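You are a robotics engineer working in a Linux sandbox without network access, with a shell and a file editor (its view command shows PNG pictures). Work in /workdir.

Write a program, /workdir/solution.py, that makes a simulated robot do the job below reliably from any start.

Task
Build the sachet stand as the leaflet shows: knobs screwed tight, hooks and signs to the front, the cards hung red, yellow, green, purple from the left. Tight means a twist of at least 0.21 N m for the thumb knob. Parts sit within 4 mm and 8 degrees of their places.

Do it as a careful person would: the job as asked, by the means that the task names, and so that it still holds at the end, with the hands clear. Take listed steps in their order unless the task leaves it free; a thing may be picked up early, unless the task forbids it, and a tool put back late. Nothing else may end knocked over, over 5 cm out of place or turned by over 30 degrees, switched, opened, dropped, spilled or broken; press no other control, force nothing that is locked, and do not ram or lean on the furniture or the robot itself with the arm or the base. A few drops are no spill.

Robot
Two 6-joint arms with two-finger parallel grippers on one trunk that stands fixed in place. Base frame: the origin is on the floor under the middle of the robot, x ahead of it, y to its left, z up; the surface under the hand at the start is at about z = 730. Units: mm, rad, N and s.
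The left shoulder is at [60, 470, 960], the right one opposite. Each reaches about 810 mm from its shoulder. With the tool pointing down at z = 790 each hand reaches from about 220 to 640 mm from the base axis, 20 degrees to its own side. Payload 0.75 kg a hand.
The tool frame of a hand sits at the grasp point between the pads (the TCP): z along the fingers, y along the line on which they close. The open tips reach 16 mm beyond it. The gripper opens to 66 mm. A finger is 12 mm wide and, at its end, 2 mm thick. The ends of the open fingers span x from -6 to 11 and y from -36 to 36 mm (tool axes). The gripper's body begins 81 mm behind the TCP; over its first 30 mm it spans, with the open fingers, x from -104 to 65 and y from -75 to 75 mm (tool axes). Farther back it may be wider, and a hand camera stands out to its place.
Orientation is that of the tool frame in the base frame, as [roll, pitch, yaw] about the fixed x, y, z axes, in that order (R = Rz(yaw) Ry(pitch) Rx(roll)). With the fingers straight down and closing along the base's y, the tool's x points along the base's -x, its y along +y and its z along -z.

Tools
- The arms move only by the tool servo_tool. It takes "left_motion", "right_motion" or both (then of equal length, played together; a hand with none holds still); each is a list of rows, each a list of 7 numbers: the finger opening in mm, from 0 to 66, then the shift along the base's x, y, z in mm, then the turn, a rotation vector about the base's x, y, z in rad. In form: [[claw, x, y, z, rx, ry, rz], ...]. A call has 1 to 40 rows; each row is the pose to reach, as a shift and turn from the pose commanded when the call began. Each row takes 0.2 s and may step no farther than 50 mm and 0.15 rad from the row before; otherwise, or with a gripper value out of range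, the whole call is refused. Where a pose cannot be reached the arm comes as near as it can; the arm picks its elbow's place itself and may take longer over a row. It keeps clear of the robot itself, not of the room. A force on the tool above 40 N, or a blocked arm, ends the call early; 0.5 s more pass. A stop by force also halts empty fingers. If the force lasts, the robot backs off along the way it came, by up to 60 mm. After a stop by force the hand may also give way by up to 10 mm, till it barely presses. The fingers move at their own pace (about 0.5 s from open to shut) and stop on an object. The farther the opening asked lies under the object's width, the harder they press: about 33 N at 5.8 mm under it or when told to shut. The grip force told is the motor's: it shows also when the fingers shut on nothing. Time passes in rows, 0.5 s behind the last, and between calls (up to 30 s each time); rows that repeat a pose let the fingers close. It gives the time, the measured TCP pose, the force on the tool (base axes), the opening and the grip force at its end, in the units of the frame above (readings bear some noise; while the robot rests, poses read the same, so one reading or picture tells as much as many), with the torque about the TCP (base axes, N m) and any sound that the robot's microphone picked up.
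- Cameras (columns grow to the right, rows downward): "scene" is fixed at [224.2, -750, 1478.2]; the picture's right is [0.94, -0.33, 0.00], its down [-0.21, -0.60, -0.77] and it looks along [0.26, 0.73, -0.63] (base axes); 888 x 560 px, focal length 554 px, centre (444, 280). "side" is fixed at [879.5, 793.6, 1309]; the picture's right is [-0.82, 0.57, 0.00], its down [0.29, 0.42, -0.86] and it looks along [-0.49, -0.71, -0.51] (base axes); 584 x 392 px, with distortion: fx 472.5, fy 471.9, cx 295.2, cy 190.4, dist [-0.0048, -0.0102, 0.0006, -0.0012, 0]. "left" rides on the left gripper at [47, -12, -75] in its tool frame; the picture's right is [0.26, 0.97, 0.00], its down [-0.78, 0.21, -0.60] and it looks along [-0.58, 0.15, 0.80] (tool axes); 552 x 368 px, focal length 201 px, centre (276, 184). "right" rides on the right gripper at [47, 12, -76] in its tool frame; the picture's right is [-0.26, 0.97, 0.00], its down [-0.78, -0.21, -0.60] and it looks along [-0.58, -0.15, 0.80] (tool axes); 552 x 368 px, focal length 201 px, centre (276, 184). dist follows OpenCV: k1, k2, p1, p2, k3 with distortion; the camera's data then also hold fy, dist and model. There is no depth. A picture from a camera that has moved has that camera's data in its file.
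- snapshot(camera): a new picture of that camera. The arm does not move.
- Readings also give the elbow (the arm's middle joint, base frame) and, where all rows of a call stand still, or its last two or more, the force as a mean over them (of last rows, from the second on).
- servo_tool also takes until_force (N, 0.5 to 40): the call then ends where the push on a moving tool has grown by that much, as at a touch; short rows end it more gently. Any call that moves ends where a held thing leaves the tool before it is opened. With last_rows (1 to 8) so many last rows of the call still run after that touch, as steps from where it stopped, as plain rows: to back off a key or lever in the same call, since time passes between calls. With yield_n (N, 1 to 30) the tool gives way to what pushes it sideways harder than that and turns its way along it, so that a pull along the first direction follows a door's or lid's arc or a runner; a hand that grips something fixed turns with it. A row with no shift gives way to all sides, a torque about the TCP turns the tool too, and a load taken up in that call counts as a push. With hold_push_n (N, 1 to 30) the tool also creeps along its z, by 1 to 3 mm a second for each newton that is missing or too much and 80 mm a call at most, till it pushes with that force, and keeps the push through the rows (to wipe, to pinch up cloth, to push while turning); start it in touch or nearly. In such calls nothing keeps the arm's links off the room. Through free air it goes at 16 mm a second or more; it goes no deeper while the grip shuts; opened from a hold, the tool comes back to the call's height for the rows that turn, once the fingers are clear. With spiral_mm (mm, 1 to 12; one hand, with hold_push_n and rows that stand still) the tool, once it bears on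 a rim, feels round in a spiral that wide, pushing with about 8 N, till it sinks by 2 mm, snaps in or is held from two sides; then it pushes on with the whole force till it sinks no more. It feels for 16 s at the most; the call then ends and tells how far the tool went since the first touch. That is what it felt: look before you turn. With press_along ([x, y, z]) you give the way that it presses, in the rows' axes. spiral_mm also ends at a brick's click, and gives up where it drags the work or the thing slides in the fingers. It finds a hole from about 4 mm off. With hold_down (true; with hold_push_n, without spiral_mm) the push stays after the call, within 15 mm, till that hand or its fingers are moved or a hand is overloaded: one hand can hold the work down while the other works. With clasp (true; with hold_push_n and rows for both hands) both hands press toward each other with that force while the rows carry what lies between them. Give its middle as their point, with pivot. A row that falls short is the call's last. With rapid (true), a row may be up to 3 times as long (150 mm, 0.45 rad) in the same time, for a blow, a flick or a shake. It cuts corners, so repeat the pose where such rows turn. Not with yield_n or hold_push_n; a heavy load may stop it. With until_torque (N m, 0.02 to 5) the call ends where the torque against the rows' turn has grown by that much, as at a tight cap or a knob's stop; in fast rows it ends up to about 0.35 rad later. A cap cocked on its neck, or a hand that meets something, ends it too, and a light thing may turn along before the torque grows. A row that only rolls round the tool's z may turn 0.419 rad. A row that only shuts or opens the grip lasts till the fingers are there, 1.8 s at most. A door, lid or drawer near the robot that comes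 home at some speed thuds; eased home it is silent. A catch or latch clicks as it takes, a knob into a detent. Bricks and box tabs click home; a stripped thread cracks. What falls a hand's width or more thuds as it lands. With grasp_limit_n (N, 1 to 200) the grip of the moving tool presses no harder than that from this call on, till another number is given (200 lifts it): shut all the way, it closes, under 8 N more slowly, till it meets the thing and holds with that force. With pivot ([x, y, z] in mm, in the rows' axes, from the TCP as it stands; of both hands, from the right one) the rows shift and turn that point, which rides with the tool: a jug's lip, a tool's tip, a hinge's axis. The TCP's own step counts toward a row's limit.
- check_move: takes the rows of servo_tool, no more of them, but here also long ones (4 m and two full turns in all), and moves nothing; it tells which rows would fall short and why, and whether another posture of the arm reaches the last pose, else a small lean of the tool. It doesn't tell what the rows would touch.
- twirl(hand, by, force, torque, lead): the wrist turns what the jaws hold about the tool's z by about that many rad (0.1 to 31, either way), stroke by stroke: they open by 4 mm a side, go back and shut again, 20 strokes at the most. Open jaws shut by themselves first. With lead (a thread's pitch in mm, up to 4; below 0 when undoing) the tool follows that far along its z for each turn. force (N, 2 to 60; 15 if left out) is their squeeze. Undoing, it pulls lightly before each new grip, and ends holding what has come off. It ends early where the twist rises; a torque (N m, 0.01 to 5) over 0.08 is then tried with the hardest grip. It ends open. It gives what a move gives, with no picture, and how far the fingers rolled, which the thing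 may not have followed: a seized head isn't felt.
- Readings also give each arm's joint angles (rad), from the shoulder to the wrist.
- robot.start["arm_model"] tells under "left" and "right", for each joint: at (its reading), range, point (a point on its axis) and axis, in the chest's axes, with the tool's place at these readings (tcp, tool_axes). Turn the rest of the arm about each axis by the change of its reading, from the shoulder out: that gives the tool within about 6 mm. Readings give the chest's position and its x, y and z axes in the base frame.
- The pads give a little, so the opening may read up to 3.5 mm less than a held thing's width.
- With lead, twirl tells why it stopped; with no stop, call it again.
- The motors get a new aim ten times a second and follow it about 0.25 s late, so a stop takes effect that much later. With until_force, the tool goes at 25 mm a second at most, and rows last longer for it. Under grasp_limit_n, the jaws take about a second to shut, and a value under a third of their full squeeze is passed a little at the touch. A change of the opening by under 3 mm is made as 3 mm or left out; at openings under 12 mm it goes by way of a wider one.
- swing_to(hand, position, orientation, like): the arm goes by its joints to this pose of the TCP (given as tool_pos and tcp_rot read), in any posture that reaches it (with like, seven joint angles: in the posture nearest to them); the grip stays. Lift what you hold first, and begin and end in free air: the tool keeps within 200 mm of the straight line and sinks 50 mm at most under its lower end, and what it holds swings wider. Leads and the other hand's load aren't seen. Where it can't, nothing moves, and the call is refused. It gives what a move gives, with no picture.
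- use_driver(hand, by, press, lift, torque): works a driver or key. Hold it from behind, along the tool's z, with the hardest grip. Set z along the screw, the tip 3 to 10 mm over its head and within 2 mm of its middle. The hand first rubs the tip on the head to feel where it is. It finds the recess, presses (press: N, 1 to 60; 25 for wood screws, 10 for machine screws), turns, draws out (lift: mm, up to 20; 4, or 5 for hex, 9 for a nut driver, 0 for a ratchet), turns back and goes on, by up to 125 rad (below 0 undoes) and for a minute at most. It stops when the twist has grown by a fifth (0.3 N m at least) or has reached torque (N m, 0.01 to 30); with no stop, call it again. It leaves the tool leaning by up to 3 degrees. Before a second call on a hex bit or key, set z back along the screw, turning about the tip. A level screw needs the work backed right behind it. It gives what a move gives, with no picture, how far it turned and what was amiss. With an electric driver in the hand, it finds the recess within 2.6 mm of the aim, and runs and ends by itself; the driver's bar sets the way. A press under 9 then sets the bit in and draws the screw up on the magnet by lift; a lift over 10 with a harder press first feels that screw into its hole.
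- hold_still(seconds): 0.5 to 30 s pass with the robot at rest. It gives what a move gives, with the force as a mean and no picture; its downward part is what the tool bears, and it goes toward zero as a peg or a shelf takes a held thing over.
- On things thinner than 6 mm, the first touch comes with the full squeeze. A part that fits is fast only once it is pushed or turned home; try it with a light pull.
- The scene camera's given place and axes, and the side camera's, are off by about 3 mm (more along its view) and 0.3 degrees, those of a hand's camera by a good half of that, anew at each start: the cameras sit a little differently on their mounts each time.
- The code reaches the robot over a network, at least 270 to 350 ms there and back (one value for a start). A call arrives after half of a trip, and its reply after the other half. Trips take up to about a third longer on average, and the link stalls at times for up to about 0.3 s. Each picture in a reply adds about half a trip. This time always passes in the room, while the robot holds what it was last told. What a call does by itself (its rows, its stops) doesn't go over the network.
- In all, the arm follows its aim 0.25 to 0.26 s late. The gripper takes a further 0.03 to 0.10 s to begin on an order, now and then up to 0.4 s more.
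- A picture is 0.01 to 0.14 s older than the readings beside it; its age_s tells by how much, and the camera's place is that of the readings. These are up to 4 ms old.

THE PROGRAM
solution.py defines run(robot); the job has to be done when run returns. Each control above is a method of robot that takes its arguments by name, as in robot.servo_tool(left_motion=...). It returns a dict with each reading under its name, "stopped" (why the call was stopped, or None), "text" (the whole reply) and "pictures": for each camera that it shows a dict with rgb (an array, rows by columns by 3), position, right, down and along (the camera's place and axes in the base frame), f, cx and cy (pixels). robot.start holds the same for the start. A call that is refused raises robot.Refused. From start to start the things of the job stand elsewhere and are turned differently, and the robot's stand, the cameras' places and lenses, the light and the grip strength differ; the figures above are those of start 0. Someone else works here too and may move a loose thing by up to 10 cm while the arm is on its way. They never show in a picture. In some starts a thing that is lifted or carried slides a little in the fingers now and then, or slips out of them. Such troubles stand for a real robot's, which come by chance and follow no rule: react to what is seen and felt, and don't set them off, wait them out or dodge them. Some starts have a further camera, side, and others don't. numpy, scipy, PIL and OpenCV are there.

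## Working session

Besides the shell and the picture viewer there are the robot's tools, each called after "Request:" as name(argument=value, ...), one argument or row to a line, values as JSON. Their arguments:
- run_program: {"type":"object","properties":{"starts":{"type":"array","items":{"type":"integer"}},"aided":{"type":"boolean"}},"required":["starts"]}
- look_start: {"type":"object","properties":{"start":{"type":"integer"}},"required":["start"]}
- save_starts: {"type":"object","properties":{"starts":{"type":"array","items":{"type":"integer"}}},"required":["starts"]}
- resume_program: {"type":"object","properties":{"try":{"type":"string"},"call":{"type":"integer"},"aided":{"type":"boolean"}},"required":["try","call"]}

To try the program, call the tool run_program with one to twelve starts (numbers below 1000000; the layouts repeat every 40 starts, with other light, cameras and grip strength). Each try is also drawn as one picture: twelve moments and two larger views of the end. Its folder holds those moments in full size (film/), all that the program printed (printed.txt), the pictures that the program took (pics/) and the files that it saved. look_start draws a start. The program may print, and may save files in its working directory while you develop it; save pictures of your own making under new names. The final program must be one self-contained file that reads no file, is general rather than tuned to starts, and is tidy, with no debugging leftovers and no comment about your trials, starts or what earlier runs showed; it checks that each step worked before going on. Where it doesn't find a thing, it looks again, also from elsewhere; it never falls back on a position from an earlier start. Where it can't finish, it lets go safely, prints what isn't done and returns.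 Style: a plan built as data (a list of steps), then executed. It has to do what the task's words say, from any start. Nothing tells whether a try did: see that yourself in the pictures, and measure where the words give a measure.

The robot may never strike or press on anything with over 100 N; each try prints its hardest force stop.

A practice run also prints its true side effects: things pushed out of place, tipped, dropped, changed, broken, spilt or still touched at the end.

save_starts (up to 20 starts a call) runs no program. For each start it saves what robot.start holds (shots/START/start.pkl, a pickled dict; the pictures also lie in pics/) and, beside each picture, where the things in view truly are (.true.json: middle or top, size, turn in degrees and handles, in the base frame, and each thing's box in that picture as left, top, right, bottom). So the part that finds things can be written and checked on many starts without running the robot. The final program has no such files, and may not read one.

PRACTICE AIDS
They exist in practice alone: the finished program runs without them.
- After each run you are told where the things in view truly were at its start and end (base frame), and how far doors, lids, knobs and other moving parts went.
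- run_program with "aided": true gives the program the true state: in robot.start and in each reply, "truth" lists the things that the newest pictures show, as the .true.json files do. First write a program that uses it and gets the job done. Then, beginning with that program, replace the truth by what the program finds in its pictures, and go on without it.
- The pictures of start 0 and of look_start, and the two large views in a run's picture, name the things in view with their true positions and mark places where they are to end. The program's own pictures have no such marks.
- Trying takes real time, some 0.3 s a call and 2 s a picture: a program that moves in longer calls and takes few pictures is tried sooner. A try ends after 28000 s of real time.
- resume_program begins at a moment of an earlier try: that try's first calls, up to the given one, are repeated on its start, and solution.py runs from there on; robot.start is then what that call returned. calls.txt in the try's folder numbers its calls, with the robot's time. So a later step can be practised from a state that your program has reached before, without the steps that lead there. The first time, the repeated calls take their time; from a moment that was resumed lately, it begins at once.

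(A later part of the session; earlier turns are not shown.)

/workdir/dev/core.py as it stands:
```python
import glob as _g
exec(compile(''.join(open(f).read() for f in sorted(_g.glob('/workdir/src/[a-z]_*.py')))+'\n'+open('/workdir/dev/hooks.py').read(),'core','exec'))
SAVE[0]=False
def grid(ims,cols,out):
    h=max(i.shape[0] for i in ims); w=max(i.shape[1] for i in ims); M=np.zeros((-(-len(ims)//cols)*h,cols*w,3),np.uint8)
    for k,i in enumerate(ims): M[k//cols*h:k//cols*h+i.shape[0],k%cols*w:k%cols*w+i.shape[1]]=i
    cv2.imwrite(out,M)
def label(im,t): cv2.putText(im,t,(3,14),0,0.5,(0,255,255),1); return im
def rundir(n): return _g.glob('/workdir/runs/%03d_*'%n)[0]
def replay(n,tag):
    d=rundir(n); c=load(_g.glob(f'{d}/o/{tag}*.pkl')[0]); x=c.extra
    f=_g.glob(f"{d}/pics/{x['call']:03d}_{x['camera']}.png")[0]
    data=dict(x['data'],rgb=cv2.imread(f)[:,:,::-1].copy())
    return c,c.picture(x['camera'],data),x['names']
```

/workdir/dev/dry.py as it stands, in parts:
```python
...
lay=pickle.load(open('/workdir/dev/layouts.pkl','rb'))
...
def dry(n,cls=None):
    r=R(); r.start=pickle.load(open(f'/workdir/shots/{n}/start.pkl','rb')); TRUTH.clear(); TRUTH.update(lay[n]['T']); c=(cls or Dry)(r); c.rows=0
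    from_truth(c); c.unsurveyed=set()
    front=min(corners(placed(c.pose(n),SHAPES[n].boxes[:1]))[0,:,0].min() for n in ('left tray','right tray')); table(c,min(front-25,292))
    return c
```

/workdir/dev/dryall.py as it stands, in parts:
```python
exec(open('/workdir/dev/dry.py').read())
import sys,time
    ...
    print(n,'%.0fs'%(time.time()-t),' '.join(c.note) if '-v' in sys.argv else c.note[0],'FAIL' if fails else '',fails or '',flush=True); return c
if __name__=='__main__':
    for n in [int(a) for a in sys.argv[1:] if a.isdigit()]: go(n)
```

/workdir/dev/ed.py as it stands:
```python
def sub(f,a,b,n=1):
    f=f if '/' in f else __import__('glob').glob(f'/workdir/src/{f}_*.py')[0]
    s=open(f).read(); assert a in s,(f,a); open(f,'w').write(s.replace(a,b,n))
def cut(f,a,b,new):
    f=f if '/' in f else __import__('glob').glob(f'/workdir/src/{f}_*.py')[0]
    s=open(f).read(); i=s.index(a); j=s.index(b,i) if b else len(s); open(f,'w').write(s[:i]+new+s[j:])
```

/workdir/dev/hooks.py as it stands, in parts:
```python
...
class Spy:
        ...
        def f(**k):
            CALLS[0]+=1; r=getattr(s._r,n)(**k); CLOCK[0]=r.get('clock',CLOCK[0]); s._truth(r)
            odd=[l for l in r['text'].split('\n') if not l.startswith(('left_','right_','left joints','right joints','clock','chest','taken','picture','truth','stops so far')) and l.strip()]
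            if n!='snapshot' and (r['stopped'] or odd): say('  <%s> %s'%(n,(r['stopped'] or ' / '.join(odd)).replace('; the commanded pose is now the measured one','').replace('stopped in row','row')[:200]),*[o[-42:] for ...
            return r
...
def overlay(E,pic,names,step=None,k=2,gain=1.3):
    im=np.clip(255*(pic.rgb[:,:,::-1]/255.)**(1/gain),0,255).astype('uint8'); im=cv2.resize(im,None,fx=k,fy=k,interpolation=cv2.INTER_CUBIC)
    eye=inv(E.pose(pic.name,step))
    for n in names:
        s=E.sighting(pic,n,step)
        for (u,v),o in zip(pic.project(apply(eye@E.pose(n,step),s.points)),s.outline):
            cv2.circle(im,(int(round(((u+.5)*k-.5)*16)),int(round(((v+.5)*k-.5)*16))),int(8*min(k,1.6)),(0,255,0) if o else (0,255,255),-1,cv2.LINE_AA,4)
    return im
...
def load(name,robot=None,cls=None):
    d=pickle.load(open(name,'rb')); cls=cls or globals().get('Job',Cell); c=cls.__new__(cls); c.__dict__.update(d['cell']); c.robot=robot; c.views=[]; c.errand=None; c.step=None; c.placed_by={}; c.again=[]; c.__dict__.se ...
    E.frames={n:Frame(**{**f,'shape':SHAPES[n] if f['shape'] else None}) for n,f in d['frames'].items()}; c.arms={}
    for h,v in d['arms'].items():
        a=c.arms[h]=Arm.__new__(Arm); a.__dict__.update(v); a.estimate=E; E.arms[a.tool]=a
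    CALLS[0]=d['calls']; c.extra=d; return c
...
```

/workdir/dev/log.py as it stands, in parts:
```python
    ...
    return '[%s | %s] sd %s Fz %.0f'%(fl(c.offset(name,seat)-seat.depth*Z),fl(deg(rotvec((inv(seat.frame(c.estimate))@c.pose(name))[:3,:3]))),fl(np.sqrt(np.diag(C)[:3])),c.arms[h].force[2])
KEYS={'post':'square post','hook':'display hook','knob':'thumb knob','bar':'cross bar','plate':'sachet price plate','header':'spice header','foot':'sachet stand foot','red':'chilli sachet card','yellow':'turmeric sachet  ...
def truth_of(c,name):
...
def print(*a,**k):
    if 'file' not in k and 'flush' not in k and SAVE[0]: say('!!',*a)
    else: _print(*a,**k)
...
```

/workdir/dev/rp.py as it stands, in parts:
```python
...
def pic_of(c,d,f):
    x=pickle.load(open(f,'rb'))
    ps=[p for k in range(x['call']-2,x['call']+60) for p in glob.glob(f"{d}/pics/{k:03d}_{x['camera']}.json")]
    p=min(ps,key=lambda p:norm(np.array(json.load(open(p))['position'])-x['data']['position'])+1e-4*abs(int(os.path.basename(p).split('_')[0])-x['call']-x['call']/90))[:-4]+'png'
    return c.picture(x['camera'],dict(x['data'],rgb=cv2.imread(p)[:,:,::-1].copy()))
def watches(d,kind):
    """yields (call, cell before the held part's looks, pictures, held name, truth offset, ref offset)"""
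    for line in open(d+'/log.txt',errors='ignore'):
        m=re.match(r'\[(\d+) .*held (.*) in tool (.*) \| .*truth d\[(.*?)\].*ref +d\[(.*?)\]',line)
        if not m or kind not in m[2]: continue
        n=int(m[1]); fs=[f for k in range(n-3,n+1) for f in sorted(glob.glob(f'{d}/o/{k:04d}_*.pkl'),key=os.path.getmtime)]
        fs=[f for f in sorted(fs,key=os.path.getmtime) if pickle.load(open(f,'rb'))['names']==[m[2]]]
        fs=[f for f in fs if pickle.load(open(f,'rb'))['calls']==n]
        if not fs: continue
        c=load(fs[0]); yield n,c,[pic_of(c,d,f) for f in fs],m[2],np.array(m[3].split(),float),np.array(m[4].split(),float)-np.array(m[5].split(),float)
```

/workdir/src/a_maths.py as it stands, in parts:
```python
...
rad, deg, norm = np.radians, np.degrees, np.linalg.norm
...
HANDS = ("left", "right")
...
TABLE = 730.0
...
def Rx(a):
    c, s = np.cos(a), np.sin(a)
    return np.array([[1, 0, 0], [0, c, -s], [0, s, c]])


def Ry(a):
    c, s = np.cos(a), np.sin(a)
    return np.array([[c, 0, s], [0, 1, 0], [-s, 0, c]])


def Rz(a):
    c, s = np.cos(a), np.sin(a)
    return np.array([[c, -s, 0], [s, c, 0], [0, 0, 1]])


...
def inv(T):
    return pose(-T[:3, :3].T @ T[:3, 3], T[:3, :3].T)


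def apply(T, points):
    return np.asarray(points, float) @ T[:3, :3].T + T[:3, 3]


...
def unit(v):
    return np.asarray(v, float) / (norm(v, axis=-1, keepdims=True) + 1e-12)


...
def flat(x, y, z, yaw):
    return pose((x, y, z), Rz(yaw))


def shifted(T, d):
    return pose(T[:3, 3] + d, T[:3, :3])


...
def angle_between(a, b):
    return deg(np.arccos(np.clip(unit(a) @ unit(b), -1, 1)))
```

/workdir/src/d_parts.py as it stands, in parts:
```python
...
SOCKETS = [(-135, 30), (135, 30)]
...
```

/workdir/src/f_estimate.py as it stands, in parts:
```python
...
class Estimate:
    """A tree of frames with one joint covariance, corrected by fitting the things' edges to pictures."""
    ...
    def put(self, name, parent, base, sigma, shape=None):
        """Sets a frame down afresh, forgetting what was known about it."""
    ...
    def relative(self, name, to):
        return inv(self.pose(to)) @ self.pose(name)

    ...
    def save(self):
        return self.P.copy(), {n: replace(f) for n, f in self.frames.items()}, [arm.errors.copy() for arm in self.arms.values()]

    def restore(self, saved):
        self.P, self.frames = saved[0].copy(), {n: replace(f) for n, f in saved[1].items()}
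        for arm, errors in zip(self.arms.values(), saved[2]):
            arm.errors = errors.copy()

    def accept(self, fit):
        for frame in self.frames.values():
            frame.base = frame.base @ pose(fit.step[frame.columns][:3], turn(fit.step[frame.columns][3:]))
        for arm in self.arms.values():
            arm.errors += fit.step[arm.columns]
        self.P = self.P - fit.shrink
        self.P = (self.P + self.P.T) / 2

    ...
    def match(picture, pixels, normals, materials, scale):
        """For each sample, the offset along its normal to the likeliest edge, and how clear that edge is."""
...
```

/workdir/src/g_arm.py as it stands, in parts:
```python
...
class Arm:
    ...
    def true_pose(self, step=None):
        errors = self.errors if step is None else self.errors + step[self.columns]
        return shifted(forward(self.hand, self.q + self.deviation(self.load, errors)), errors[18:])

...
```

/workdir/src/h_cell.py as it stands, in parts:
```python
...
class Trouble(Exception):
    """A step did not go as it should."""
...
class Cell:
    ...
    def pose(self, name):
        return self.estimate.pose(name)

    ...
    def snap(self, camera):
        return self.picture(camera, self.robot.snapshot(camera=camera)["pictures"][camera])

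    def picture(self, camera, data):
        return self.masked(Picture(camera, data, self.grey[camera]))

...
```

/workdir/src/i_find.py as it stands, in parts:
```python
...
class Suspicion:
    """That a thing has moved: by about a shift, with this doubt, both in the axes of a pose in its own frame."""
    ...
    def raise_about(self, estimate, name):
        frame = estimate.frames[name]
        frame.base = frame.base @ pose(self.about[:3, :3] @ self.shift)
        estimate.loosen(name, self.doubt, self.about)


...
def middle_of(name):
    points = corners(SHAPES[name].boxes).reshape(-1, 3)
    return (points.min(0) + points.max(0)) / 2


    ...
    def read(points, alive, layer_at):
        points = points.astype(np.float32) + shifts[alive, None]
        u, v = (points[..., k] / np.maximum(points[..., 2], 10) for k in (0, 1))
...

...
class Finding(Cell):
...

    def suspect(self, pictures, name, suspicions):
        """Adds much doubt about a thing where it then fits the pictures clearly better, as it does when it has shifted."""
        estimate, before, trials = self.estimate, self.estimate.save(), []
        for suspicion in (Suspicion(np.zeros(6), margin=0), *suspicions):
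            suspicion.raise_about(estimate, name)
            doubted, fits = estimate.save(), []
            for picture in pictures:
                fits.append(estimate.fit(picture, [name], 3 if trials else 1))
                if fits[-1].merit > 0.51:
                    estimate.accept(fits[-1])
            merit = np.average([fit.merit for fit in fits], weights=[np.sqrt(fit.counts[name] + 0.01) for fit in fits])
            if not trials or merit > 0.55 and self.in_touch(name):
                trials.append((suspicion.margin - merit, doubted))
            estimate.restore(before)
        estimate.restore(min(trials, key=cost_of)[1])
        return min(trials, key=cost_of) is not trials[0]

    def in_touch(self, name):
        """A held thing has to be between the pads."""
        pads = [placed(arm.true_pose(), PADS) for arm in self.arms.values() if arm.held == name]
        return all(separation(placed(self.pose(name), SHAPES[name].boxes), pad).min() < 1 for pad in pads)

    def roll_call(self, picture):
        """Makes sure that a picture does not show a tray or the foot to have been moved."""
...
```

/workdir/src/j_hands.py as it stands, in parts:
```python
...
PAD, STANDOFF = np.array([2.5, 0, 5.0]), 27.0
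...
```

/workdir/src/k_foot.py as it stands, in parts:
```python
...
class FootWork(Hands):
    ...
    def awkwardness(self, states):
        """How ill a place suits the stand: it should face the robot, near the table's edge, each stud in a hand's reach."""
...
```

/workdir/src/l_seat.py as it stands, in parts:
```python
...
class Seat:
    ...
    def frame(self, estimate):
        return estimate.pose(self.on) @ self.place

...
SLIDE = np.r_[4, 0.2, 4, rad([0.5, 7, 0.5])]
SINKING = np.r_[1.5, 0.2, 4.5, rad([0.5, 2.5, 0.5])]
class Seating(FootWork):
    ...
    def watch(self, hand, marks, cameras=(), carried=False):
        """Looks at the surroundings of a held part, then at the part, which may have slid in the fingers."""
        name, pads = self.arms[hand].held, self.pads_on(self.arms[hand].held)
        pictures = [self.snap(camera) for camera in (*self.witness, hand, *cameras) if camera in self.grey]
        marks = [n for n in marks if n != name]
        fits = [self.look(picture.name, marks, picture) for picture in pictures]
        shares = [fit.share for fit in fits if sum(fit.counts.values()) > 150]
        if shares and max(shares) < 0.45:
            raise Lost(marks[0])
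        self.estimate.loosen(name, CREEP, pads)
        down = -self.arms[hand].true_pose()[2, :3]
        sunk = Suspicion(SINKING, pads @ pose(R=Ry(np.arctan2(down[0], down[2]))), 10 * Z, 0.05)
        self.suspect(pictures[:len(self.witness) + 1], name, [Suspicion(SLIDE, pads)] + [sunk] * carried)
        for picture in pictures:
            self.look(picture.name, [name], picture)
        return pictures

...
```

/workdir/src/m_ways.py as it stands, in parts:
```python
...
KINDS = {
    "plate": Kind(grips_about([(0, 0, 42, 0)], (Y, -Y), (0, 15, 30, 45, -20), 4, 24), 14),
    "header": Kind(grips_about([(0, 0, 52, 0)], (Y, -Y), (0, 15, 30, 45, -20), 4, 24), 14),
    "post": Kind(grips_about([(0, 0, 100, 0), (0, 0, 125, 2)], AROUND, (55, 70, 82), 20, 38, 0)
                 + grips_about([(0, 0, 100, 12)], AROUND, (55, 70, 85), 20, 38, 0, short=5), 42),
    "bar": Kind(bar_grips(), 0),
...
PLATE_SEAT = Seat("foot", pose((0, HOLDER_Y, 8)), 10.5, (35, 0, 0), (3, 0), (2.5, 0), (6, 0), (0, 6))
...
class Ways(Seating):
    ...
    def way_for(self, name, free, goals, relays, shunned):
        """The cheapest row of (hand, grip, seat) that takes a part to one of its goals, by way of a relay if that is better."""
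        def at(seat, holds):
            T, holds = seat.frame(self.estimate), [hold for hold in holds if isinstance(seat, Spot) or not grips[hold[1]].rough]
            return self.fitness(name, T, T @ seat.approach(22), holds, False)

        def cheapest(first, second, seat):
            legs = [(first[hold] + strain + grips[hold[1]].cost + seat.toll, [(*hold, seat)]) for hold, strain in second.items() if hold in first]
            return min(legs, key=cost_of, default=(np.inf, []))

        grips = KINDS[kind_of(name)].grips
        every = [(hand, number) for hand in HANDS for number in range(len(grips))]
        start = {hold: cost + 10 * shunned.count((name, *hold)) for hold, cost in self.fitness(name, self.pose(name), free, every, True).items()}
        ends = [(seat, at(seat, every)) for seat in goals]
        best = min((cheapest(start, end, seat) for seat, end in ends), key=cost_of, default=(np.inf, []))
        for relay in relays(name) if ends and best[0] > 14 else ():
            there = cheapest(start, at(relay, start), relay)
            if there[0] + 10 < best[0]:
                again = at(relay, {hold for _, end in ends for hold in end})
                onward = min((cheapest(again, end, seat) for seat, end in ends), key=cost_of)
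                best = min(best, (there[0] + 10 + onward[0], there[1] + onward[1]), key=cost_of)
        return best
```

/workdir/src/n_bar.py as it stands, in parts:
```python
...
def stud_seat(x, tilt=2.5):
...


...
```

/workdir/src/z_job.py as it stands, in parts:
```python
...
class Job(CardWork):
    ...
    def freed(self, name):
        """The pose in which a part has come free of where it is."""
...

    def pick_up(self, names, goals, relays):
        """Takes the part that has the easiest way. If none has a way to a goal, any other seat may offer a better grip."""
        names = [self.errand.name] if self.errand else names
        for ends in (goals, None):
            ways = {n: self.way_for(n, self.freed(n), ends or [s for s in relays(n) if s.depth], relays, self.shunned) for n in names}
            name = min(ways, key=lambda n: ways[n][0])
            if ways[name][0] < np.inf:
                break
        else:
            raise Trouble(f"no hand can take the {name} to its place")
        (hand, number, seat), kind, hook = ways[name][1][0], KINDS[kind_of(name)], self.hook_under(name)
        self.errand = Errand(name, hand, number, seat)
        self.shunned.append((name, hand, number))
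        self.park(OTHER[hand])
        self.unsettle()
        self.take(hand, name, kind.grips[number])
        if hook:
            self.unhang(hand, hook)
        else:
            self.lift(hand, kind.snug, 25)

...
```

```bash
cd /workdir/dev; python3 - <<'E'
exec(open('/workdir/dev/ed.py').read())
sub('m','''        """The cheapest row of (hand, grip, seat) that takes a part to one of its goals, by way of a relay if that is better."""''',
'''        """The cheapest row of (hand, grip, seat) that takes a part to one of its goals, by way of a relay if that is better.

        Where there is no such row, it goes to the relay that offers the most good grips, and is looked at anew from there.
        """''')
cut('m','        for relay in relays(name) if ends and best[0] > 14 else ():',None,'''        legs = sorted((cheapest(start, at(relay, start), relay) for relay in (relays(name) if best[0] > 14 else ())), key=cost_of)
        for cost, leg in legs:
            if cost + 10 < best[0]:
                again = at(leg[0][2], {hold for _, end in ends for hold in end})
                onward = min((cheapest(again, end, seat) for seat, end in ends), key=cost_of)
                best = min(best, (cost + 10 + onward[0], leg + onward[1]), key=cost_of)
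        if best[0] == np.inf:
            firm = [hold for hold in every if grips[hold[1]].cost < 9]
            ease = lambda seat: sum(strain < 8 for strain in at(seat, firm).values()) / len(firm)
            best = min(((300 + cost - 300 * ease(leg[0][2]), leg) for cost, leg in legs[:25] if leg), key=cost_of, default=best)
        return best
''')
cut('z','        """Takes the part that has the easiest way. If none','        (hand, number, seat), kind, hook','''        """Takes the part that has the easiest way."""
        ways = {n: self.way_for(n, self.freed(n), goals, relays, self.shunned) for n in ([self.errand.name] if self.errand else names)}
        name = min(ways, key=lambda n: ways[n][0])
        if ways[name][0] == np.inf:
            raise Trouble(f"no hand can take the {name} to its place")
''')
E
cat > drybar.py <<'E'
exec(open('/workdir/dev/dry.py').read())
import sys
for n in [int(a) for a in sys.argv[1:]]:
  t=lay[n]['T']['cross bar'][0]
  for sg in ((1,-1) if t['tilt']>5 else (1,)):
    c=dry(n); E=c.estimate; t0=time.time()
    x,y,yaw=np.meshgrid(c.edge+np.arange(64,130,6),np.arange(-300,200,5),rad(np.arange(-114,-65,3))); S=np.c_[x.ravel(),y.ravel(),yaw.ravel()]; s=S[c.awkwardness(S).argmin()]
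    E.put('foot',None,flat(s[0]+8,s[1],TABLE,s[2]),np.zeros(6))
    for i in (0,1): E.put(f'post {i+1}','foot',flat(*SOCKETS[i],8,0),np.zeros(6))
    E.put('plate','foot',PLATE_SEAT.place,np.zeros(6))
    R=Rz(rad(t['yaw']))@Rx(rad(sg*t['tilt'])); E.put('bar',None,pose(np.array(t['centre'])-R@[0,0,7],R),np.zeros(6))
    r=c.way_for('bar',c.freed('bar'),[stud_seat(135)],c.free_places,[]); G=KINDS['bar'].grips
    print(n,sg*t['tilt'],'foot',s[:2].round(),'%.0f'%r[0],[(h[0],*apply(G[k].pose,PAD)[::2].round().astype(int).tolist(),int(angle_between(G[k].pose[:3,2],-Z)),'R'*G[k].rough,x.frame(E)[:2,3].round().astype(int).tolist()) for h,k,x in r[1]],'%.0fs'%(time.time()-t0),flush=True)
E
(python3 drybar.py $(seq 0 39) > ../v/drybar.txt 2>&1 &) ; cat > slides.py <<'E'
# replay of carried watches: real cases and made-up slides
from rp import *
import sys
def find_pic(c,d,x):
    global IDX
    if d not in IDX: IDX[d]=[(p,np.array(json.load(open(p))['position'])) for p in glob.glob(f"{d}/pics/*_left.json")+glob.glob(f"{d}/pics/*_right.json")]
    p=min((p for p in IDX[d] if x['camera'] in os.path.basename(p[0])),key=lambda p:norm(p[1]-x['data']['position'])+1e-3*abs(int(os.path.basename(p[0]).split('_')[0])-x['call']))[0][:-4]+'png'
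    return c.picture(x['camera'],dict(x['data'],rgb=cv2.imread(p)[:,:,::-1].copy()))
IDX={}
def cases(d):
    first=False
    for line in open(d+'/log.txt',errors='ignore'):
        if 'witness' in line or 'WITNESS' in line: first=True
        m=re.match(r'\[(\d+) .*held (.*) in tool (.*) \| .*truth d\[(.*?)\].*ref +d\[(.*?)\]',line)
        if not m or not first: continue
        first=False; n=int(m[1]); xs=[(f,pickle.load(open(f,'rb'))) for k in range(n-3,n+1) for f in glob.glob(f'{d}/o/{k:04d}_*.pkl')]
        xs=sorted([(f,x) for f,x in xs if x['calls']==n],key=lambda v:os.path.getmtime(v[0])); xs=[(f,x) for f,x in xs if x['names']!=[m[2]] and x['camera'] in HANDS]
        if xs: yield n,xs,m[2],np.array(m[3].split(),float),np.array(m[4].split(),float)-np.array(m[5].split(),float)
def replay_watch(d,xs,name,fake):
    c=load(xs[0][0]); h=[h for h in HANDS if c.arms[h].held==name][0]; pics={x['camera']:find_pic(c,d,x) for f,x in xs}
    c.snap=lambda cam:pics[cam]; fr=c.estimate.frames[name]; up=c.arms[h].true_pose()[2,:3]*[1,0,1]; fr.base=shifted(fr.base,fake*unit(up))
    c.watch(h,xs[0][1]['names'],(),True); return c,h
if __name__=='__main__':
  say=lambda *a:None
  import core; core.say=say
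  for d in sys.argv[2:]:
    for n,xs,name,t,e in cases(d):
        out=[]
        for fake in map(float,sys.argv[1].split(',')):
            c,h=replay_watch(d,xs,name,fake); R=c.arms[h].true_pose()[:3,:3]
            out.append(R@(t-apply(c.estimate.relative(name,h+' tool'),middle_of(name)))+e)
        print(d[-11:],n,name,len(xs),'old',e.round().astype(int),'new',*[('%s' if norm(o)<4.5 else '!%s')%o.round().astype(int) for o in out],flush=True)
E
time python3 slides.py 0,6,12 ../runs/044_start49 ../runs/045_start46 | sed 's/  */ /g; s/\[ /[/g'
```

```text
044_start49 180 plate 1 old [0 0 -1] new [0 0 -1] ![-1 0 -5] [0 0 -1]
044_start49 213 post 1 2 old [-1 0 -1] new [-1 0 -1] ![-1 -1 -7] [-1 0 -1]
044_start49 250 post 1 2 old [0 0 1] new [0 0 0] [0 0 -1] [0 -1 1]
044_start49 295 post 2 2 old [-1 0 -1] new [-1 0 0] [-1 0 -2] [-1 0 1]
044_start49 393 knob 1 2 old [1 -1 0] new [1 -1 0] [1 -1 -1] [1 0 -1]
044_start49 488 knob 2 2 old [-1 0 -2] new [-1 0 -2] [-2 1 0] [-2 2 1]
044_start49 625 hook 3 2 old [1 0 0] new [1 0 0] [1 0 0] [1 0 -4]
044_start49 656 hook 3 2 old [1 0 2] new [1 0 2] [1 0 0] [2 0 2]
044_start49 695 hook 2 2 old [1 -1 1] new [1 -1 1] [2 0 -4] [1 -1 1]
044_start49 736 hook 2 2 old [1 -1 0] new [2 -1 1] [1 -1 0] [1 -1 1]
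044_start49 776 hook 4 2 old [1 -1 0] new [1 0 0] [1 -1 0] [1 -1 0]
044_start49 813 hook 1 1 old [-3 0 -2] new [-3 0 -3] ![-4 0 -5] ![-3 0 -4]
044_start49 843 hook 1 2 old [1 -1 0] new [1 -1 1] [1 -1 0] [1 -1 -1]
044_start49 877 red card 2 old [-1 1 -1] new [1 -2 0] [1 -3 -1] ![1 -2 -14]
044_start49 909 yellow card 2 old [3 -2 -15] new ![3 -2 -15] [3 -2 1] [1 -2 1]
044_start49 939 yellow card 2 old [2 -2 -14] new ![2 -1 -14] ![2 -1 -20] ![2 -1 -27]
045_start46 309 plate 2 old [1 1 1] new [1 1 0] [1 1 -1] [1 1 1]
045_start46 351 post 2 2 old [0 2 -2] new [0 2 -1] [0 2 -1] [0 2 -2]
045_start46 396 post 1 2 old [0 1 -1] new [0 1 -1] [1 1 -1] [1 1 -1]
045_start46 520 knob 1 2 old [1 1 -1] new [1 1 -1] [1 1 -1] [1 1 -1]
045_start46 605 knob 1 2 old [0 2 -12] new ![0 2 -12] ![0 2 -13] ![0 2 -12]
045_start46 728 knob 2 2 old [0 0 0] new [0 0 0] [0 0 -1] [0 0 0]
045_start46 946 hook 4 2 old [0 0 0] new [1 0 -1] [1 -1 -1] [0 -1 0]
045_start46 983 hook 4 2 old [-2 -3 23] new [0 0 0] [3 0 -2] [2 0 -3]
real	0m44.320s
user	1m4.582s
sys	0m0.733s
```

```bash
cd /workdir/dev; cat > slv.py <<'E'
from slides import *
import core
def show_case(d,call,fake=0):
    for n,xs,name,t,e in cases(d):
        if n!=call: continue
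        _fit=Estimate.fit
        def fit(s,p,names,effort=1):
            r=_fit(s,p,names,effort)
            if names==[name]: _p(p.name,effort,'share %.2f z %.1f n %d'%(r.share,r.surprise,r.counts[name]),apply(inv(s.pose(h0[0]+' tool',r.step))@s.pose(name,r.step),middle_of(name)).round(1))
            return r
        c=load(xs[0][0]); h0=[h for h in HANDS if c.arms[h].held==name]
        Estimate.fit=fit; c,h=replay_watch(d,xs,name,fake); Estimate.fit=_fit
        return [overlay(c.estimate,c.snap(x['camera']),[name],k=1.2) for f,x in xs]
_p=print; core.say=lambda *a:None
ims=[]
for a in sys.argv[1:]:
    r,s,n,*f=a.split('/'); print(a); ims+=show_case('../runs/%03d_start%s'%(int(r),s),int(n),float(f[0]) if f else 0)
grid(ims,2,'../v/a.png')
E
python3 slv.py 44/49/909 45/46/605; cat ../v/drybar.txt
```

```text
44/49/909
left 1 share 0.76 z 1.7 n 105 [-10.4  -0.1  75.4]
right 1 share 0.58 z 2.4 n 33 [-10.6  -1.5  75.4]
left 3 share 1.00 z 4.4 n 98 [-10.7  -0.1  91.8]
right 3 share 0.50 z 2.4 n 35 [-10.9  -2.   91.6]
left 3 share 1.00 z 1.9 n 98 [-10.9  -0.   91.9]
right 3 share 0.52 z 2.5 n 33 [-11.   -2.1  91.8]
left 1 share 0.73 z 1.6 n 102 [-10.4  -0.1  75.4]
right 1 share 0.61 z 2.5 n 33 [-10.6  -1.6  75.4]
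right 4 share 0.64 z 2.5 n 33 [-10.6  -1.6  75.4]
45/46/605
left 1 share 0.00 z 0.0 n 0 [2. 0. 9.]
right 1 share 0.88 z 1.6 n 86 [ 2.  -0.2  9.2]
left 3 share 0.00 z 0.0 n 0 [2. 0. 9.]
right 3 share 0.83 z 1.1 n 90 [ 2.  -0.2  9.3]
left 3 share 0.00 z 0.0 n 0 [ 1.9  0.  19. ]
right 3 share 0.82 z 2.5 n 89 [ 1.8 -0.2  9.5]
left 1 share 0.00 z 0.0 n 0 [2. 0. 9.]
left 4 share 0.00 z 0.0 n 0 [2. 0. 9.]
right 1 share 0.84 z 1.5 n 87 [ 2.  -0.2  9.3]
0 32 foot [306. -15.] 30 [('l', 0, 18, 34, '', [344, -15])] 9s
Traceback (most recent call last):
  File "/workdir/dev/drybar.py", line 6, in <module>
    c=dry(n); E=c.estimate; t0=time.time()
  File "<string>", line 21, in dry
TypeError: 'numpy.ndarray' object is not callable
```

View /workdir/v/a.png

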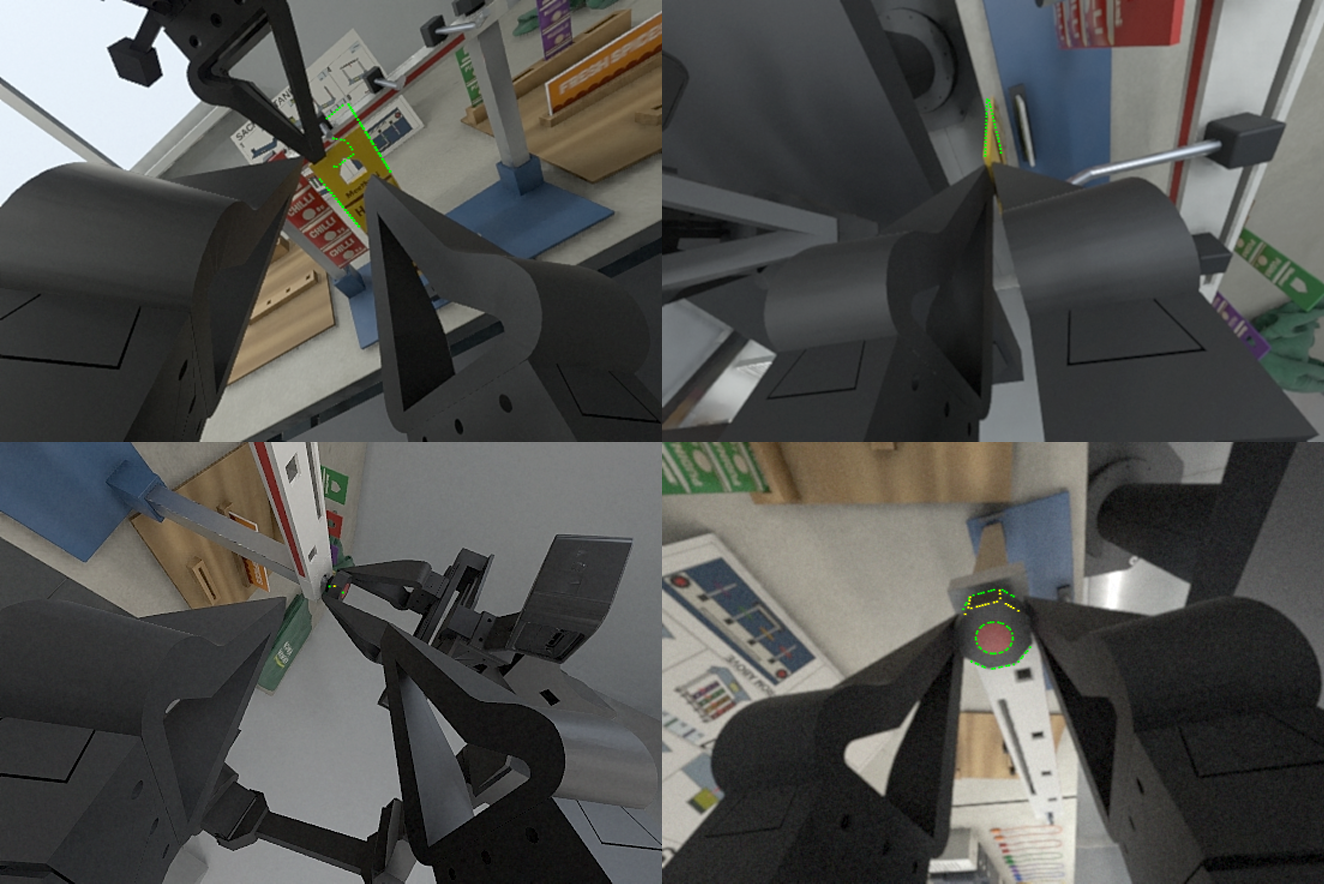

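```bash
cd /workdir/dev; sed -i 's/pad).min() < 1 for pad/pad).min() < 4 for pad/' ../src/i_find.py; sed -i 's/R=Rz(rad(t/R_=Rz(rad(t/; s/-R@\[0,0,7\],R)/-R_@[0,0,7],R_)/' drybar.py; (OMP_NUM_THREADS=1 OPENBLAS_NUM_THREADS=1 python3 drybar.py $(seq 0 39) > ../v/drybar.txt 2>&1 &) ; export OMP_NUM_THREADS=1 OPENBLAS_NUM_THREADS=1; time python3 slides.py 0,6,12 ../runs/044_start{43,47,48,49,51,52,54,62,69} ../runs/045_start{44,49,52,62} | sed 's/  */ /g; s/\[ /[/g' > ../v/slides.txt; wc -l ../v/slides.txt; grep '!' ../v/slides.txt | sed 's/_start/\//'
```

```text
141 ../v/slides.txt
044/43 158 plate 1 old [0 1 -1] new [0 2 -1] ![0 1 -6] [0 1 -2]
044/43 611 hook 3 2 old [2 -1 2] new [2 -1 1] [1 0 0] ![-4 0 1]
044/43 647 hook 4 2 old [0 -1 -2] new [1 0 1] ![-4 -1 -3] [2 0 2]
044/43 897 yellow card 2 old [0 0 0] new [-1 0 0] [-1 0 1] ![0 -1 -15]
044/47 186 post 1 2 old [0 1 0] new [0 1 -1] [0 1 -4] ![0 1 -6]
044/47 679 red card 2 old [-2 3 1] new [-1 2 1] [-2 2 -2] ![-1 1 -15]
044/48 97 plate 1 old [0 0 0] new [0 1 0] ![0 0 -5] [0 0 -1]
044/49 180 plate 1 old [0 0 -1] new [0 0 -1] ![-1 0 -5] [0 0 -1]
044/49 213 post 1 2 old [-1 0 -1] new [-1 0 -1] ![-1 -1 -7] [-1 0 -1]
044/49 813 hook 1 1 old [-3 0 -2] new [-3 0 -3] ![-4 0 -5] ![-3 0 -4]
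044/49 877 red card 2 old [-1 1 -1] new [1 -2 0] [1 -3 -1] ![1 -2 -14]
044/52 671 hook 3 2 old [2 1 -2] new [1 0 1] ![9 0 6] ![5 0 -1]
044/52 936 hook 2 1 old [3 2 2] new ![-1 0 5] ![2 1 6] ![2 1 4]
044/52 967 hook 2 1 old [10 1 -9] new ![9 1 -6] ![9 1 -6] ![9 1 -7]
044/54 211 post 1 2 old [2 2 -14] new ![2 1 -14] ![2 1 -9] ![2 1 -17]
044/62 201 plate 1 old [1 1 -1] new [1 1 -1] ![1 0 -6] [1 1 -3]
044/62 636 hook 2 2 old [2 -1 -1] new [2 -1 -1] ![3 -1 -5] [2 -1 -1]
044/69 636 hook 4 2 old [0 2 0] new [0 2 2] ![-1 1 -5] ![1 2 4]
045/44 187 post 1 1 old [1 0 1] new ![1 0 9] [1 0 2] [0 0 -2]
045/49 602 post 1 2 old [-1 -10 -28] new ![-1 -14 -39] ![-1 -15 -42] ![-1 -18 -49]
045/52 205 post 1 2 old [0 1 0] new [0 1 0] [0 1 -3] ![0 0 -6]
045/52 588 hook 2 2 old [0 0 -1] new [0 0 0] ![-1 1 -5] ![-5 1 -3]
045/52 832 red card 2 old [-1 -1 0] new [-2 0 1] ![-1 0 -5] ![-1 1 -14]
045/52 861 yellow card 2 old [0 1 0] new [0 1 -1] [0 1 0] ![1 0 -13]
045/52 891 green card 2 old [1 2 0] new [1 2 0] ![1 3 -5] ![0 4 -8]
045/52 911 green card 2 old [2 0 -1] new [0 0 -1] ![-1 0 -16] ![0 0 -21]
045/52 977 purple card 2 old [-1 3 5] new ![-3 8 17] [0 0 0] ![0 0 -8]
045/62 246 plate 2 old [1 0 0] new [1 0 0] ![1 0 -5] [1 0 1]
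045/62 283 post 2 2 old [-1 0 0] new [-1 0 -1] [-1 -1 -2] ![-1 -1 -9]
045/62 323 post 1 2 old [0 1 -1] new [0 1 -1] [0 1 -2] ![0 1 -12]
045/62 632 hook 3 2 old [1 1 2] new ![1 1 5] [1 0 0] [1 0 0]
real	4m21.353s
user	3m41.982s
sys	0m2.169s
```

```bash
cd /workdir/dev; export OMP_NUM_THREADS=1 OPENBLAS_NUM_THREADS=1; python3 slv.py 44/43/897/12 44/47/679/12 45/52/832/12 45/52/977 | grep -v " 4 share"; cat ../v/drybar.txt; python3 -c "
import cv2; a=cv2.imread('../v/a.png'); cv2.imwrite('../v/a.png',cv2.resize(a,None,fx=.8,fy=.8,interpolation=cv2.INTER_AREA))"
```

```text
44/43/897/12
left 1 share 0.77 z 1.5 n 43 [15.3  0.5 61.9]
right 1 share 0.59 z 3.0 n 88 [15.9 -0.  62. ]
left 3 share 1.00 z 3.7 n 44 [14.8  1.1 77.7]
right 3 share 0.45 z 3.9 n 94 [16.1 -0.1 76.9]
left 3 share 0.98 z 1.8 n 46 [14.8  1.2 78. ]
right 3 share 0.55 z 4.3 n 93 [15.8 -0.6 76.2]
left 1 share 0.79 z 1.5 n 43 [15.2  0.5 61.9]
right 1 share 0.63 z 2.7 n 88 [15.7  0.1 62.1]
44/47/679/12
left 1 share 0.85 z 2.6 n 57 [-17.2  -0.5  57.3]
right 1 share 0.50 z 1.3 n 70 [-17.5  -0.1  57.5]
left 3 share 0.88 z 2.5 n 59 [-25.1   0.2  68.4]
right 3 share 0.43 z 1.2 n 56 [-24.8   0.3  68.4]
left 3 share 0.92 z 1.0 n 59 [-26.3   0.5  69.7]
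right 3 share 0.45 z 1.7 n 53 [-25.6   0.5  69.5]
left 1 share 0.86 z 2.6 n 56 [-17.1  -0.6  57.4]
right 1 share 0.46 z 1.5 n 73 [-17.5  -0.2  57.6]
45/52/832/12
left 1 share 0.79 z 1.4 n 100 [-27.3   0.5  55.2]
right 1 share 0.00 z 0.0 n 0 [-27.3   0.5  55.2]
left 3 share 0.87 z 3.9 n 105 [-31.2   1.8  68.7]
right 3 share 0.30 z 0.3 n 9 [-31.2   1.7  68.6]
left 3 share 0.87 z 2.6 n 110 [-31.2   1.9  68.9]
right 3 share 0.24 z 0.3 n 10 [-31.3   1.8  68.8]
left 1 share 0.77 z 1.3 n 102 [-27.4   0.4  54.8]
right 1 share 0.00 z 0.0 n 0 [-27.4   0.4  54.8]
45/52/977
left 1 share 0.62 z 1.3 n 97 [13.   0.6 74.8]
right 1 share 0.57 z 1.6 n 88 [13.8  0.5 74.5]
left 3 share 0.86 z 1.6 n 95 [11.8  0.8 75.3]
right 3 share 0.51 z 1.7 n 84 [12.9  0.6 74.9]
left 3 share 0.80 z 1.9 n 102 [12.6  0.4 86.7]
right 3 share 0.58 z 3.3 n 94 [14.6 -0.8 85.6]
left 1 share 0.80 z 4.6 n 100 [ 7.8  3.4 86.3]
right 1 share 0.30 z 1.0 n 85 [ 8.3  3.3 86.5]
0 32 foot [306. -15.] 30 [('l', 0, 18, 34, '', [344, -15])] 11s
0 -32 foot [306. -15.] inf [] 1s
1 4 foot [344.   0.] 3 [('l', 0, 12, 24, '', [382, 0])] 1s
2 5 foot [324. -35.] 4 [('l', 0, 12, 24, '', [362, -35])] 1s
3 0 foot [305. -50.] 12 [('l', 0, 12, 34, '', [343, -50])] 1s
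4 15 foot [ 356. -175.] 102 [('l', -25, 16, 24, 'R', [475, 252]), ('l', -60, 13, 44, '', [394, -175])] 3s
4 -15 foot [ 356. -175.] 115 [('l', -25, 16, 34, 'R', [475, 252]), ('l', -60, 13, 44, '', [394, -175])] 3s
5 0 foot [ 308. -145.] 36 [('l', 0, 12, 0, '', [439, 274]), ('l', -30, 13, 44, '', [346, -145])] 24s
6 0 foot [356.  15.] 8 [('l', 0, 12, 24, '', [394, 15])] 0s
7 0 foot [356.   0.] 19 [('l', -30, 13, 12, '', [394, 0])] 17s
8 0 foot [310. -75.] 14 [('l', -30, 13, 44, '', [348, -75])] 0s
9 5 foot [ 318. -120.] 25 [('l', -30, 13, 44, '', [356, -120])] 15s
10 0 foot [312. -65.] 14 [('l', -30, 13, 44, '', [350, -65])] 1s
11 0 foot [282. -60.] 14 [('l', 0, 12, 34, '', [320, -60])] 0s
12 3 foot [319. -50.] 4 [('l', 0, 12, 34, '', [357, -50])] 1s
13 0 foot [304. -55.] 14 [('l', -30, 13, 44, '', [342, -55])] 0s
14 6 foot [303. -30.] 19 [('l', 0, 15, 12, '', [341, -30])] 10s
14 -6 foot [303. -30.] 13 [('l', -30, 13, 12, '', [341, -30])] 1s
15 0 foot [ 302. -120.] 18 [('l', -30, 13, 34, '', [340, -120])] 27s
16 19 foot [356. -40.] 56 [('l', -25, 16, 0, 'R', [437, 525]), ('l', 0, 12, 34, '', [394, -40])] 7s
16 -19 foot [356. -40.] 30 [('l', 0, 18, 34, '', [394, -40])] 6s
17 0 foot [314. -15.] 16 [('l', 0, 12, 34, '', [352, -15])] 23s
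18 4 foot [356. -75.] 34 [('l', -30, 13, 44, '', [394, -75])] 17s
19 13 foot [356. -55.] 17 [('l', 0, 15, 34, '', [394, -55])] 11s
19 -13 foot [356. -55.] 20 [('l', 0, 12, 34, '', [394, -55])] 27s
20 0 foot [309.  20.] 3 [('l', 0, 12, 12, '', [347, 20])] 0s
21 0 foot [330. -60.] 14 [('l', -30, 13, 44, '', [368, -60])] 0s
22 0 foot [356.  15.] 14 [('l', 0, 12, 12, '', [394, 15])] 0s
23 17 foot [356. -65.] 21 [('l', 0, 15, 34, '', [394, -65])] 6s
23 -17 foot [356. -65.] 9 [('l', 0, 12, 34, '', [394, -65])] 0s
24 0 foot [ 282. -115.] 19 [('l', 0, 12, 34, '', [320, -115])] 20s
25 16 foot [335. -20.] 3 [('l', 0, 12, 24, '', [373, -20])] 0s
25 -16 foot [335. -20.] 13 [('l', 0, 15, 24, '', [373, -20])] 0s
26 0 foot [283.   0.] 3 [('l', 0, 12, 12, '', [321, 0])] 0s
27 6 foot [355. -55.] 24 [('l', -30, 13, 44, '', [393, -55])] 17s
```

View /workdir/v/a.png

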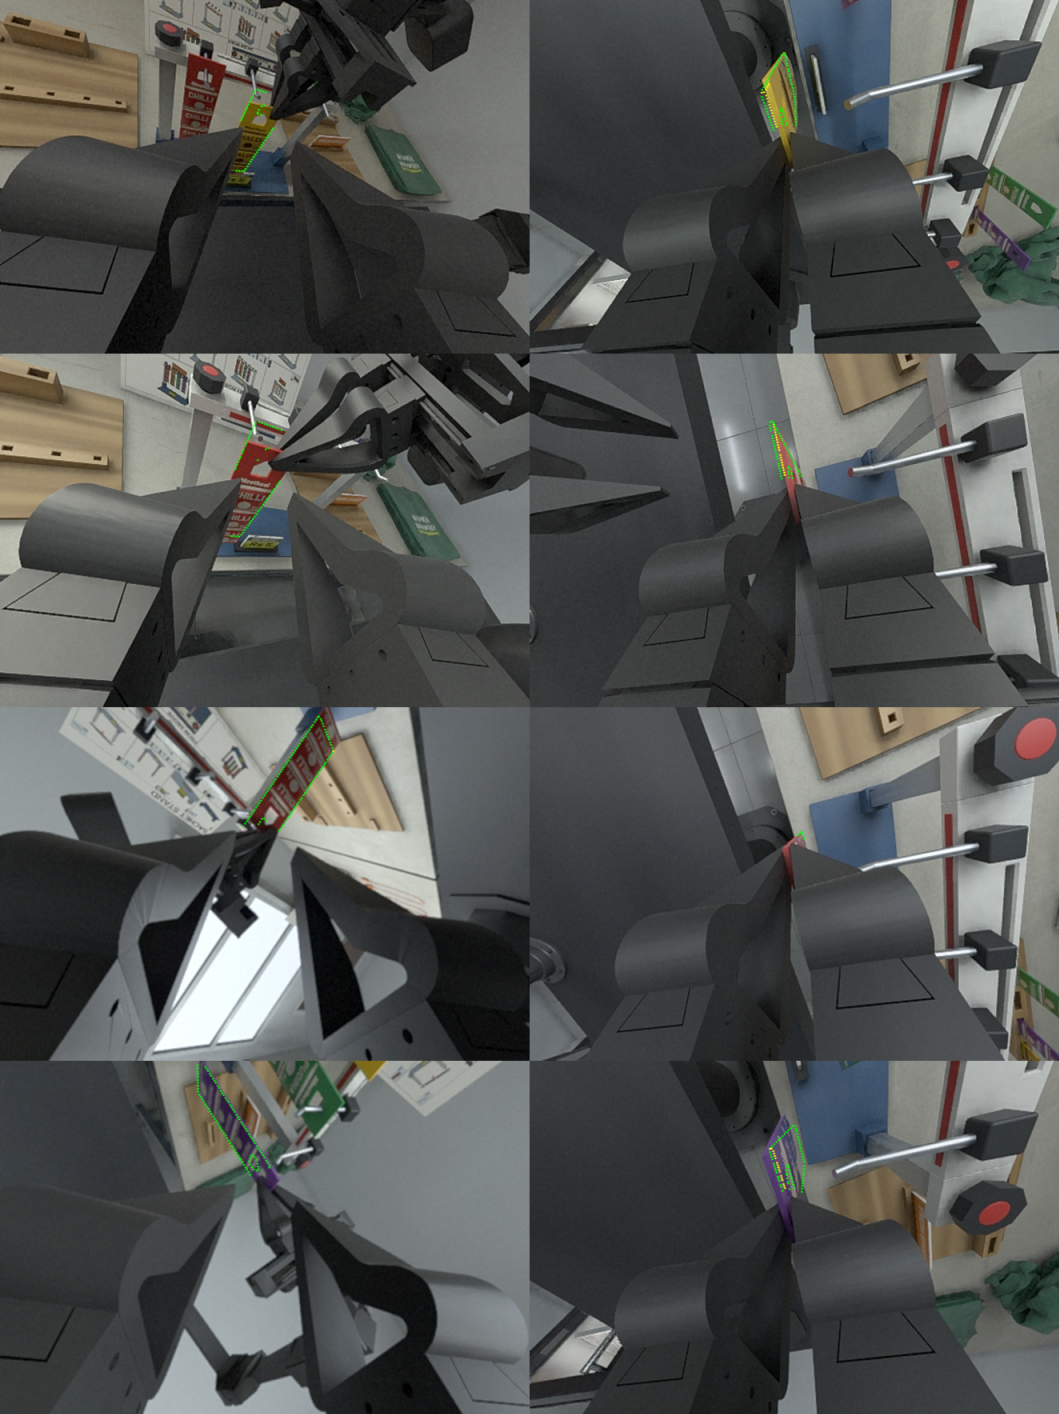

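```bash
cd /workdir/dev; export OMP_NUM_THREADS=1 OPENBLAS_NUM_THREADS=1; python3 - <<'E'
exec(open('/workdir/dev/ed.py').read())
cut('i','    def suspect(self','    def in_touch','''    def suspect(self, pictures, name, suspicions):
        """Adds much doubt about a thing where it then fits the pictures clearly better, as it does when it has shifted.

        A picture that the thing fits poorly in any case counts for little.
        """
        estimate, before, trials = self.estimate, self.estimate.save(), []
        for suspicion in (Suspicion(np.zeros(6), margin=0), *suspicions):
            suspicion.raise_about(estimate, name)
            doubted, fits = estimate.save(), []
            for picture in pictures:
                fits.append(estimate.fit(picture, [name], 3 if trials else 1))
                if fits[-1].merit > 0.51:
                    estimate.accept(fits[-1])
            if not trials or self.in_touch(name):
                trials.append(([fit.merit for fit in fits], [fit.counts[name] for fit in fits], suspicion.margin, doubted))
            estimate.restore(before)
        merits, counts, margins, states = zip(*trials)
        merits = np.average(merits, 1, np.sqrt(np.min(counts, 0) + 0.01) * np.maximum(np.max(merits, 0) - 0.5, 0.03))
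        best = np.argmax(np.r_[merits[0], np.where(merits > 0.6, merits - margins, 0)[1:]])
        estimate.restore(states[best])
        return best > 0

''')
sub('l','''        sunk = Suspicion(SINKING, pads @ pose(R=Ry(np.arctan2(down[0], down[2]))), 10 * Z, 0.05)
        self.suspect(pictures[:len(self.witness) + 1], name, [Suspicion(SLIDE, pads)] + [sunk] * carried)
''','''        sunk = Suspicion(SINKING, pads @ pose(R=Ry(np.arctan2(down[0], down[2]))), 10 * Z, 0.02 if self.misses else 0.06)
        slid = Suspicion(SLIDE, pads, margin=0.05 if self.misses else 0.1)
        self.suspect(pictures[:len(self.witness) + 1], name, [slid, sunk] if carried else [slid])
''')
E
time python3 slides.py 0,6,12 ../runs/044_start{43,47,48,49,51,52,54,62,69} ../runs/045_start{44,46,49,52,62} | sed 's/  */ /g; s/\[ /[/g' > ../v/slides.txt; wc -l ../v/slides.txt; grep '!' ../v/slides.txt | sed 's/_start/\//'; tail -n +36 ../v/drybar.txt
```

```text
149 ../v/slides.txt
044/43 158 plate 1 old [0 1 -1] new [0 2 -1] ![0 1 -6] [0 1 -2]
044/43 189 post 1 2 old [0 2 3] new [0 2 3] [0 1 0] ![0 1 -8]
044/43 611 hook 3 2 old [2 -1 2] new [2 -1 1] [1 0 0] ![-4 0 1]
044/43 647 hook 4 2 old [0 -1 -2] new [1 0 1] ![-4 -1 -3] [2 0 2]
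044/47 186 post 1 2 old [0 1 0] new [0 1 -1] [0 1 -4] ![0 1 -6]
044/48 97 plate 1 old [0 0 0] new [0 1 0] ![0 0 -5] [0 0 -1]
044/49 180 plate 1 old [0 0 -1] new [0 0 -1] ![-1 0 -5] [0 0 -1]
044/49 213 post 1 2 old [-1 0 -1] new [-1 0 -1] ![-1 -1 -7] [-1 0 -1]
044/49 813 hook 1 1 old [-3 0 -2] new [-3 0 -3] ![-4 0 -5] ![-3 0 -4]
044/49 877 red card 2 old [-1 1 -1] new [1 -2 0] [1 -3 -1] ![0 0 -7]
044/52 671 hook 3 2 old [2 1 -2] new [1 0 1] ![9 0 6] [1 0 -1]
044/52 936 hook 2 1 old [3 2 2] new ![-1 0 5] ![2 1 6] ![2 1 4]
044/52 967 hook 2 1 old [10 1 -9] new ![9 1 -6] ![9 1 -6] ![9 1 -7]
044/54 211 post 1 2 old [2 2 -14] new ![2 1 -14] ![2 1 -9] ![2 1 -17]
044/62 201 plate 1 old [1 1 -1] new [1 1 -1] ![1 0 -6] [1 1 -3]
044/62 636 hook 2 2 old [2 -1 -1] new [2 -1 -1] ![3 -1 -5] [2 -1 -1]
044/69 204 post 2 2 old [1 1 -1] new [1 1 -1] [1 1 -3] ![1 1 -5]
044/69 636 hook 4 2 old [0 2 0] new [0 2 2] ![-1 1 -5] ![1 2 4]
045/44 187 post 1 1 old [1 0 1] new ![1 0 9] [1 0 2] [0 0 -2]
045/46 605 knob 1 2 old [0 2 -12] new ![0 2 -12] ![0 2 -12] ![0 2 -12]
045/46 983 hook 4 2 old [-2 -3 23] new ![7 -1 15] [3 0 -2] [2 0 -3]
045/49 423 post 2 2 old [-1 0 0] new [-1 0 0] [-1 -1 -2] ![-1 0 -11]
045/49 602 post 1 2 old [-1 -10 -28] new ![-1 -14 -39] ![-1 -15 -42] ![-1 -18 -49]
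045/52 205 post 1 2 old [0 1 0] new [0 1 0] [0 1 -3] ![0 0 -6]
045/52 588 hook 2 2 old [0 0 -1] new [0 0 0] ![-1 1 -5] ![-5 1 -3]
045/52 891 green card 2 old [1 2 0] new [1 2 0] ![0 3 -5] ![0 4 -8]
045/52 911 green card 2 old [2 0 -1] new [0 0 -1] ![-1 0 -16] ![0 0 -21]
045/52 977 purple card 2 old [-1 3 5] new ![-1 3 5] [0 0 0] ![0 0 -7]
045/62 246 plate 2 old [1 0 0] new [1 0 0] ![1 0 -5] [1 0 1]
045/62 283 post 2 2 old [-1 0 0] new [-1 0 -1] [-1 -1 -2] ![-1 -1 -9]
045/62 323 post 1 2 old [0 1 -1] new [0 1 -1] [0 1 -2] ![0 1 -12]
045/62 632 hook 3 2 old [1 1 2] new ![1 1 5] [1 0 0] [1 0 0]
27 -6 foot [355. -55.] 25 [('l', -30, 13, 44, '', [393, -55])] 22s
28 25 foot [356. -30.] 29 [('l', 0, 18, 34, '', [394, -30])] 6s
28 -25 foot [356. -30.] inf [] 1s
29 0 foot [283.   0.] 13 [('l', -30, 13, 0, '', [321, 0])] 0s
30 29 foot [352. -10.] 5 [('l', 0, 12, 24, '', [390, -10])] 0s
30 -29 foot [352. -10.] 31 [('l', -60, 13, 12, '', [390, -10])] 8s
31 0 foot [356. -15.] 14 [('l', -30, 13, 44, '', [394, -15])] 0s
32 0 foot [ 356. -175.] 42 [('l', -60, 13, 44, '', [394, -175])] 18s
33 0 foot [320.  30.] 1 [('l', 0, 12, 12, '', [358, 30])] 0s
34 0 foot [356. -20.] 25 [('l', 0, 12, 0, '', [389, 583]), ('l', 0, 12, 34, '', [394, -20])] 16s
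35 5 foot [356. -60.] 14 [('l', -30, 13, 44, '', [394, -60])] 17s
36 0 foot [325. -30.] 15 [('l', -30, 13, 44, '', [363, -30])] 17s
37 0 foot [356. -25.] 25 [('l', 0, 12, 0, '', [437, 525]), ('l', 0, 12, 34, '', [394, -25])] 13s
38 0 foot [ 351. -100.] 14 [('l', -30, 13, 44, '', [389, -100])] 0s
39 0 foot [301.  30.] 5 [('l', 0, 12, 12, '', [339, 30])] 0s
real	3m40.255s
user	3m34.322s
sys	0m1.788s
```

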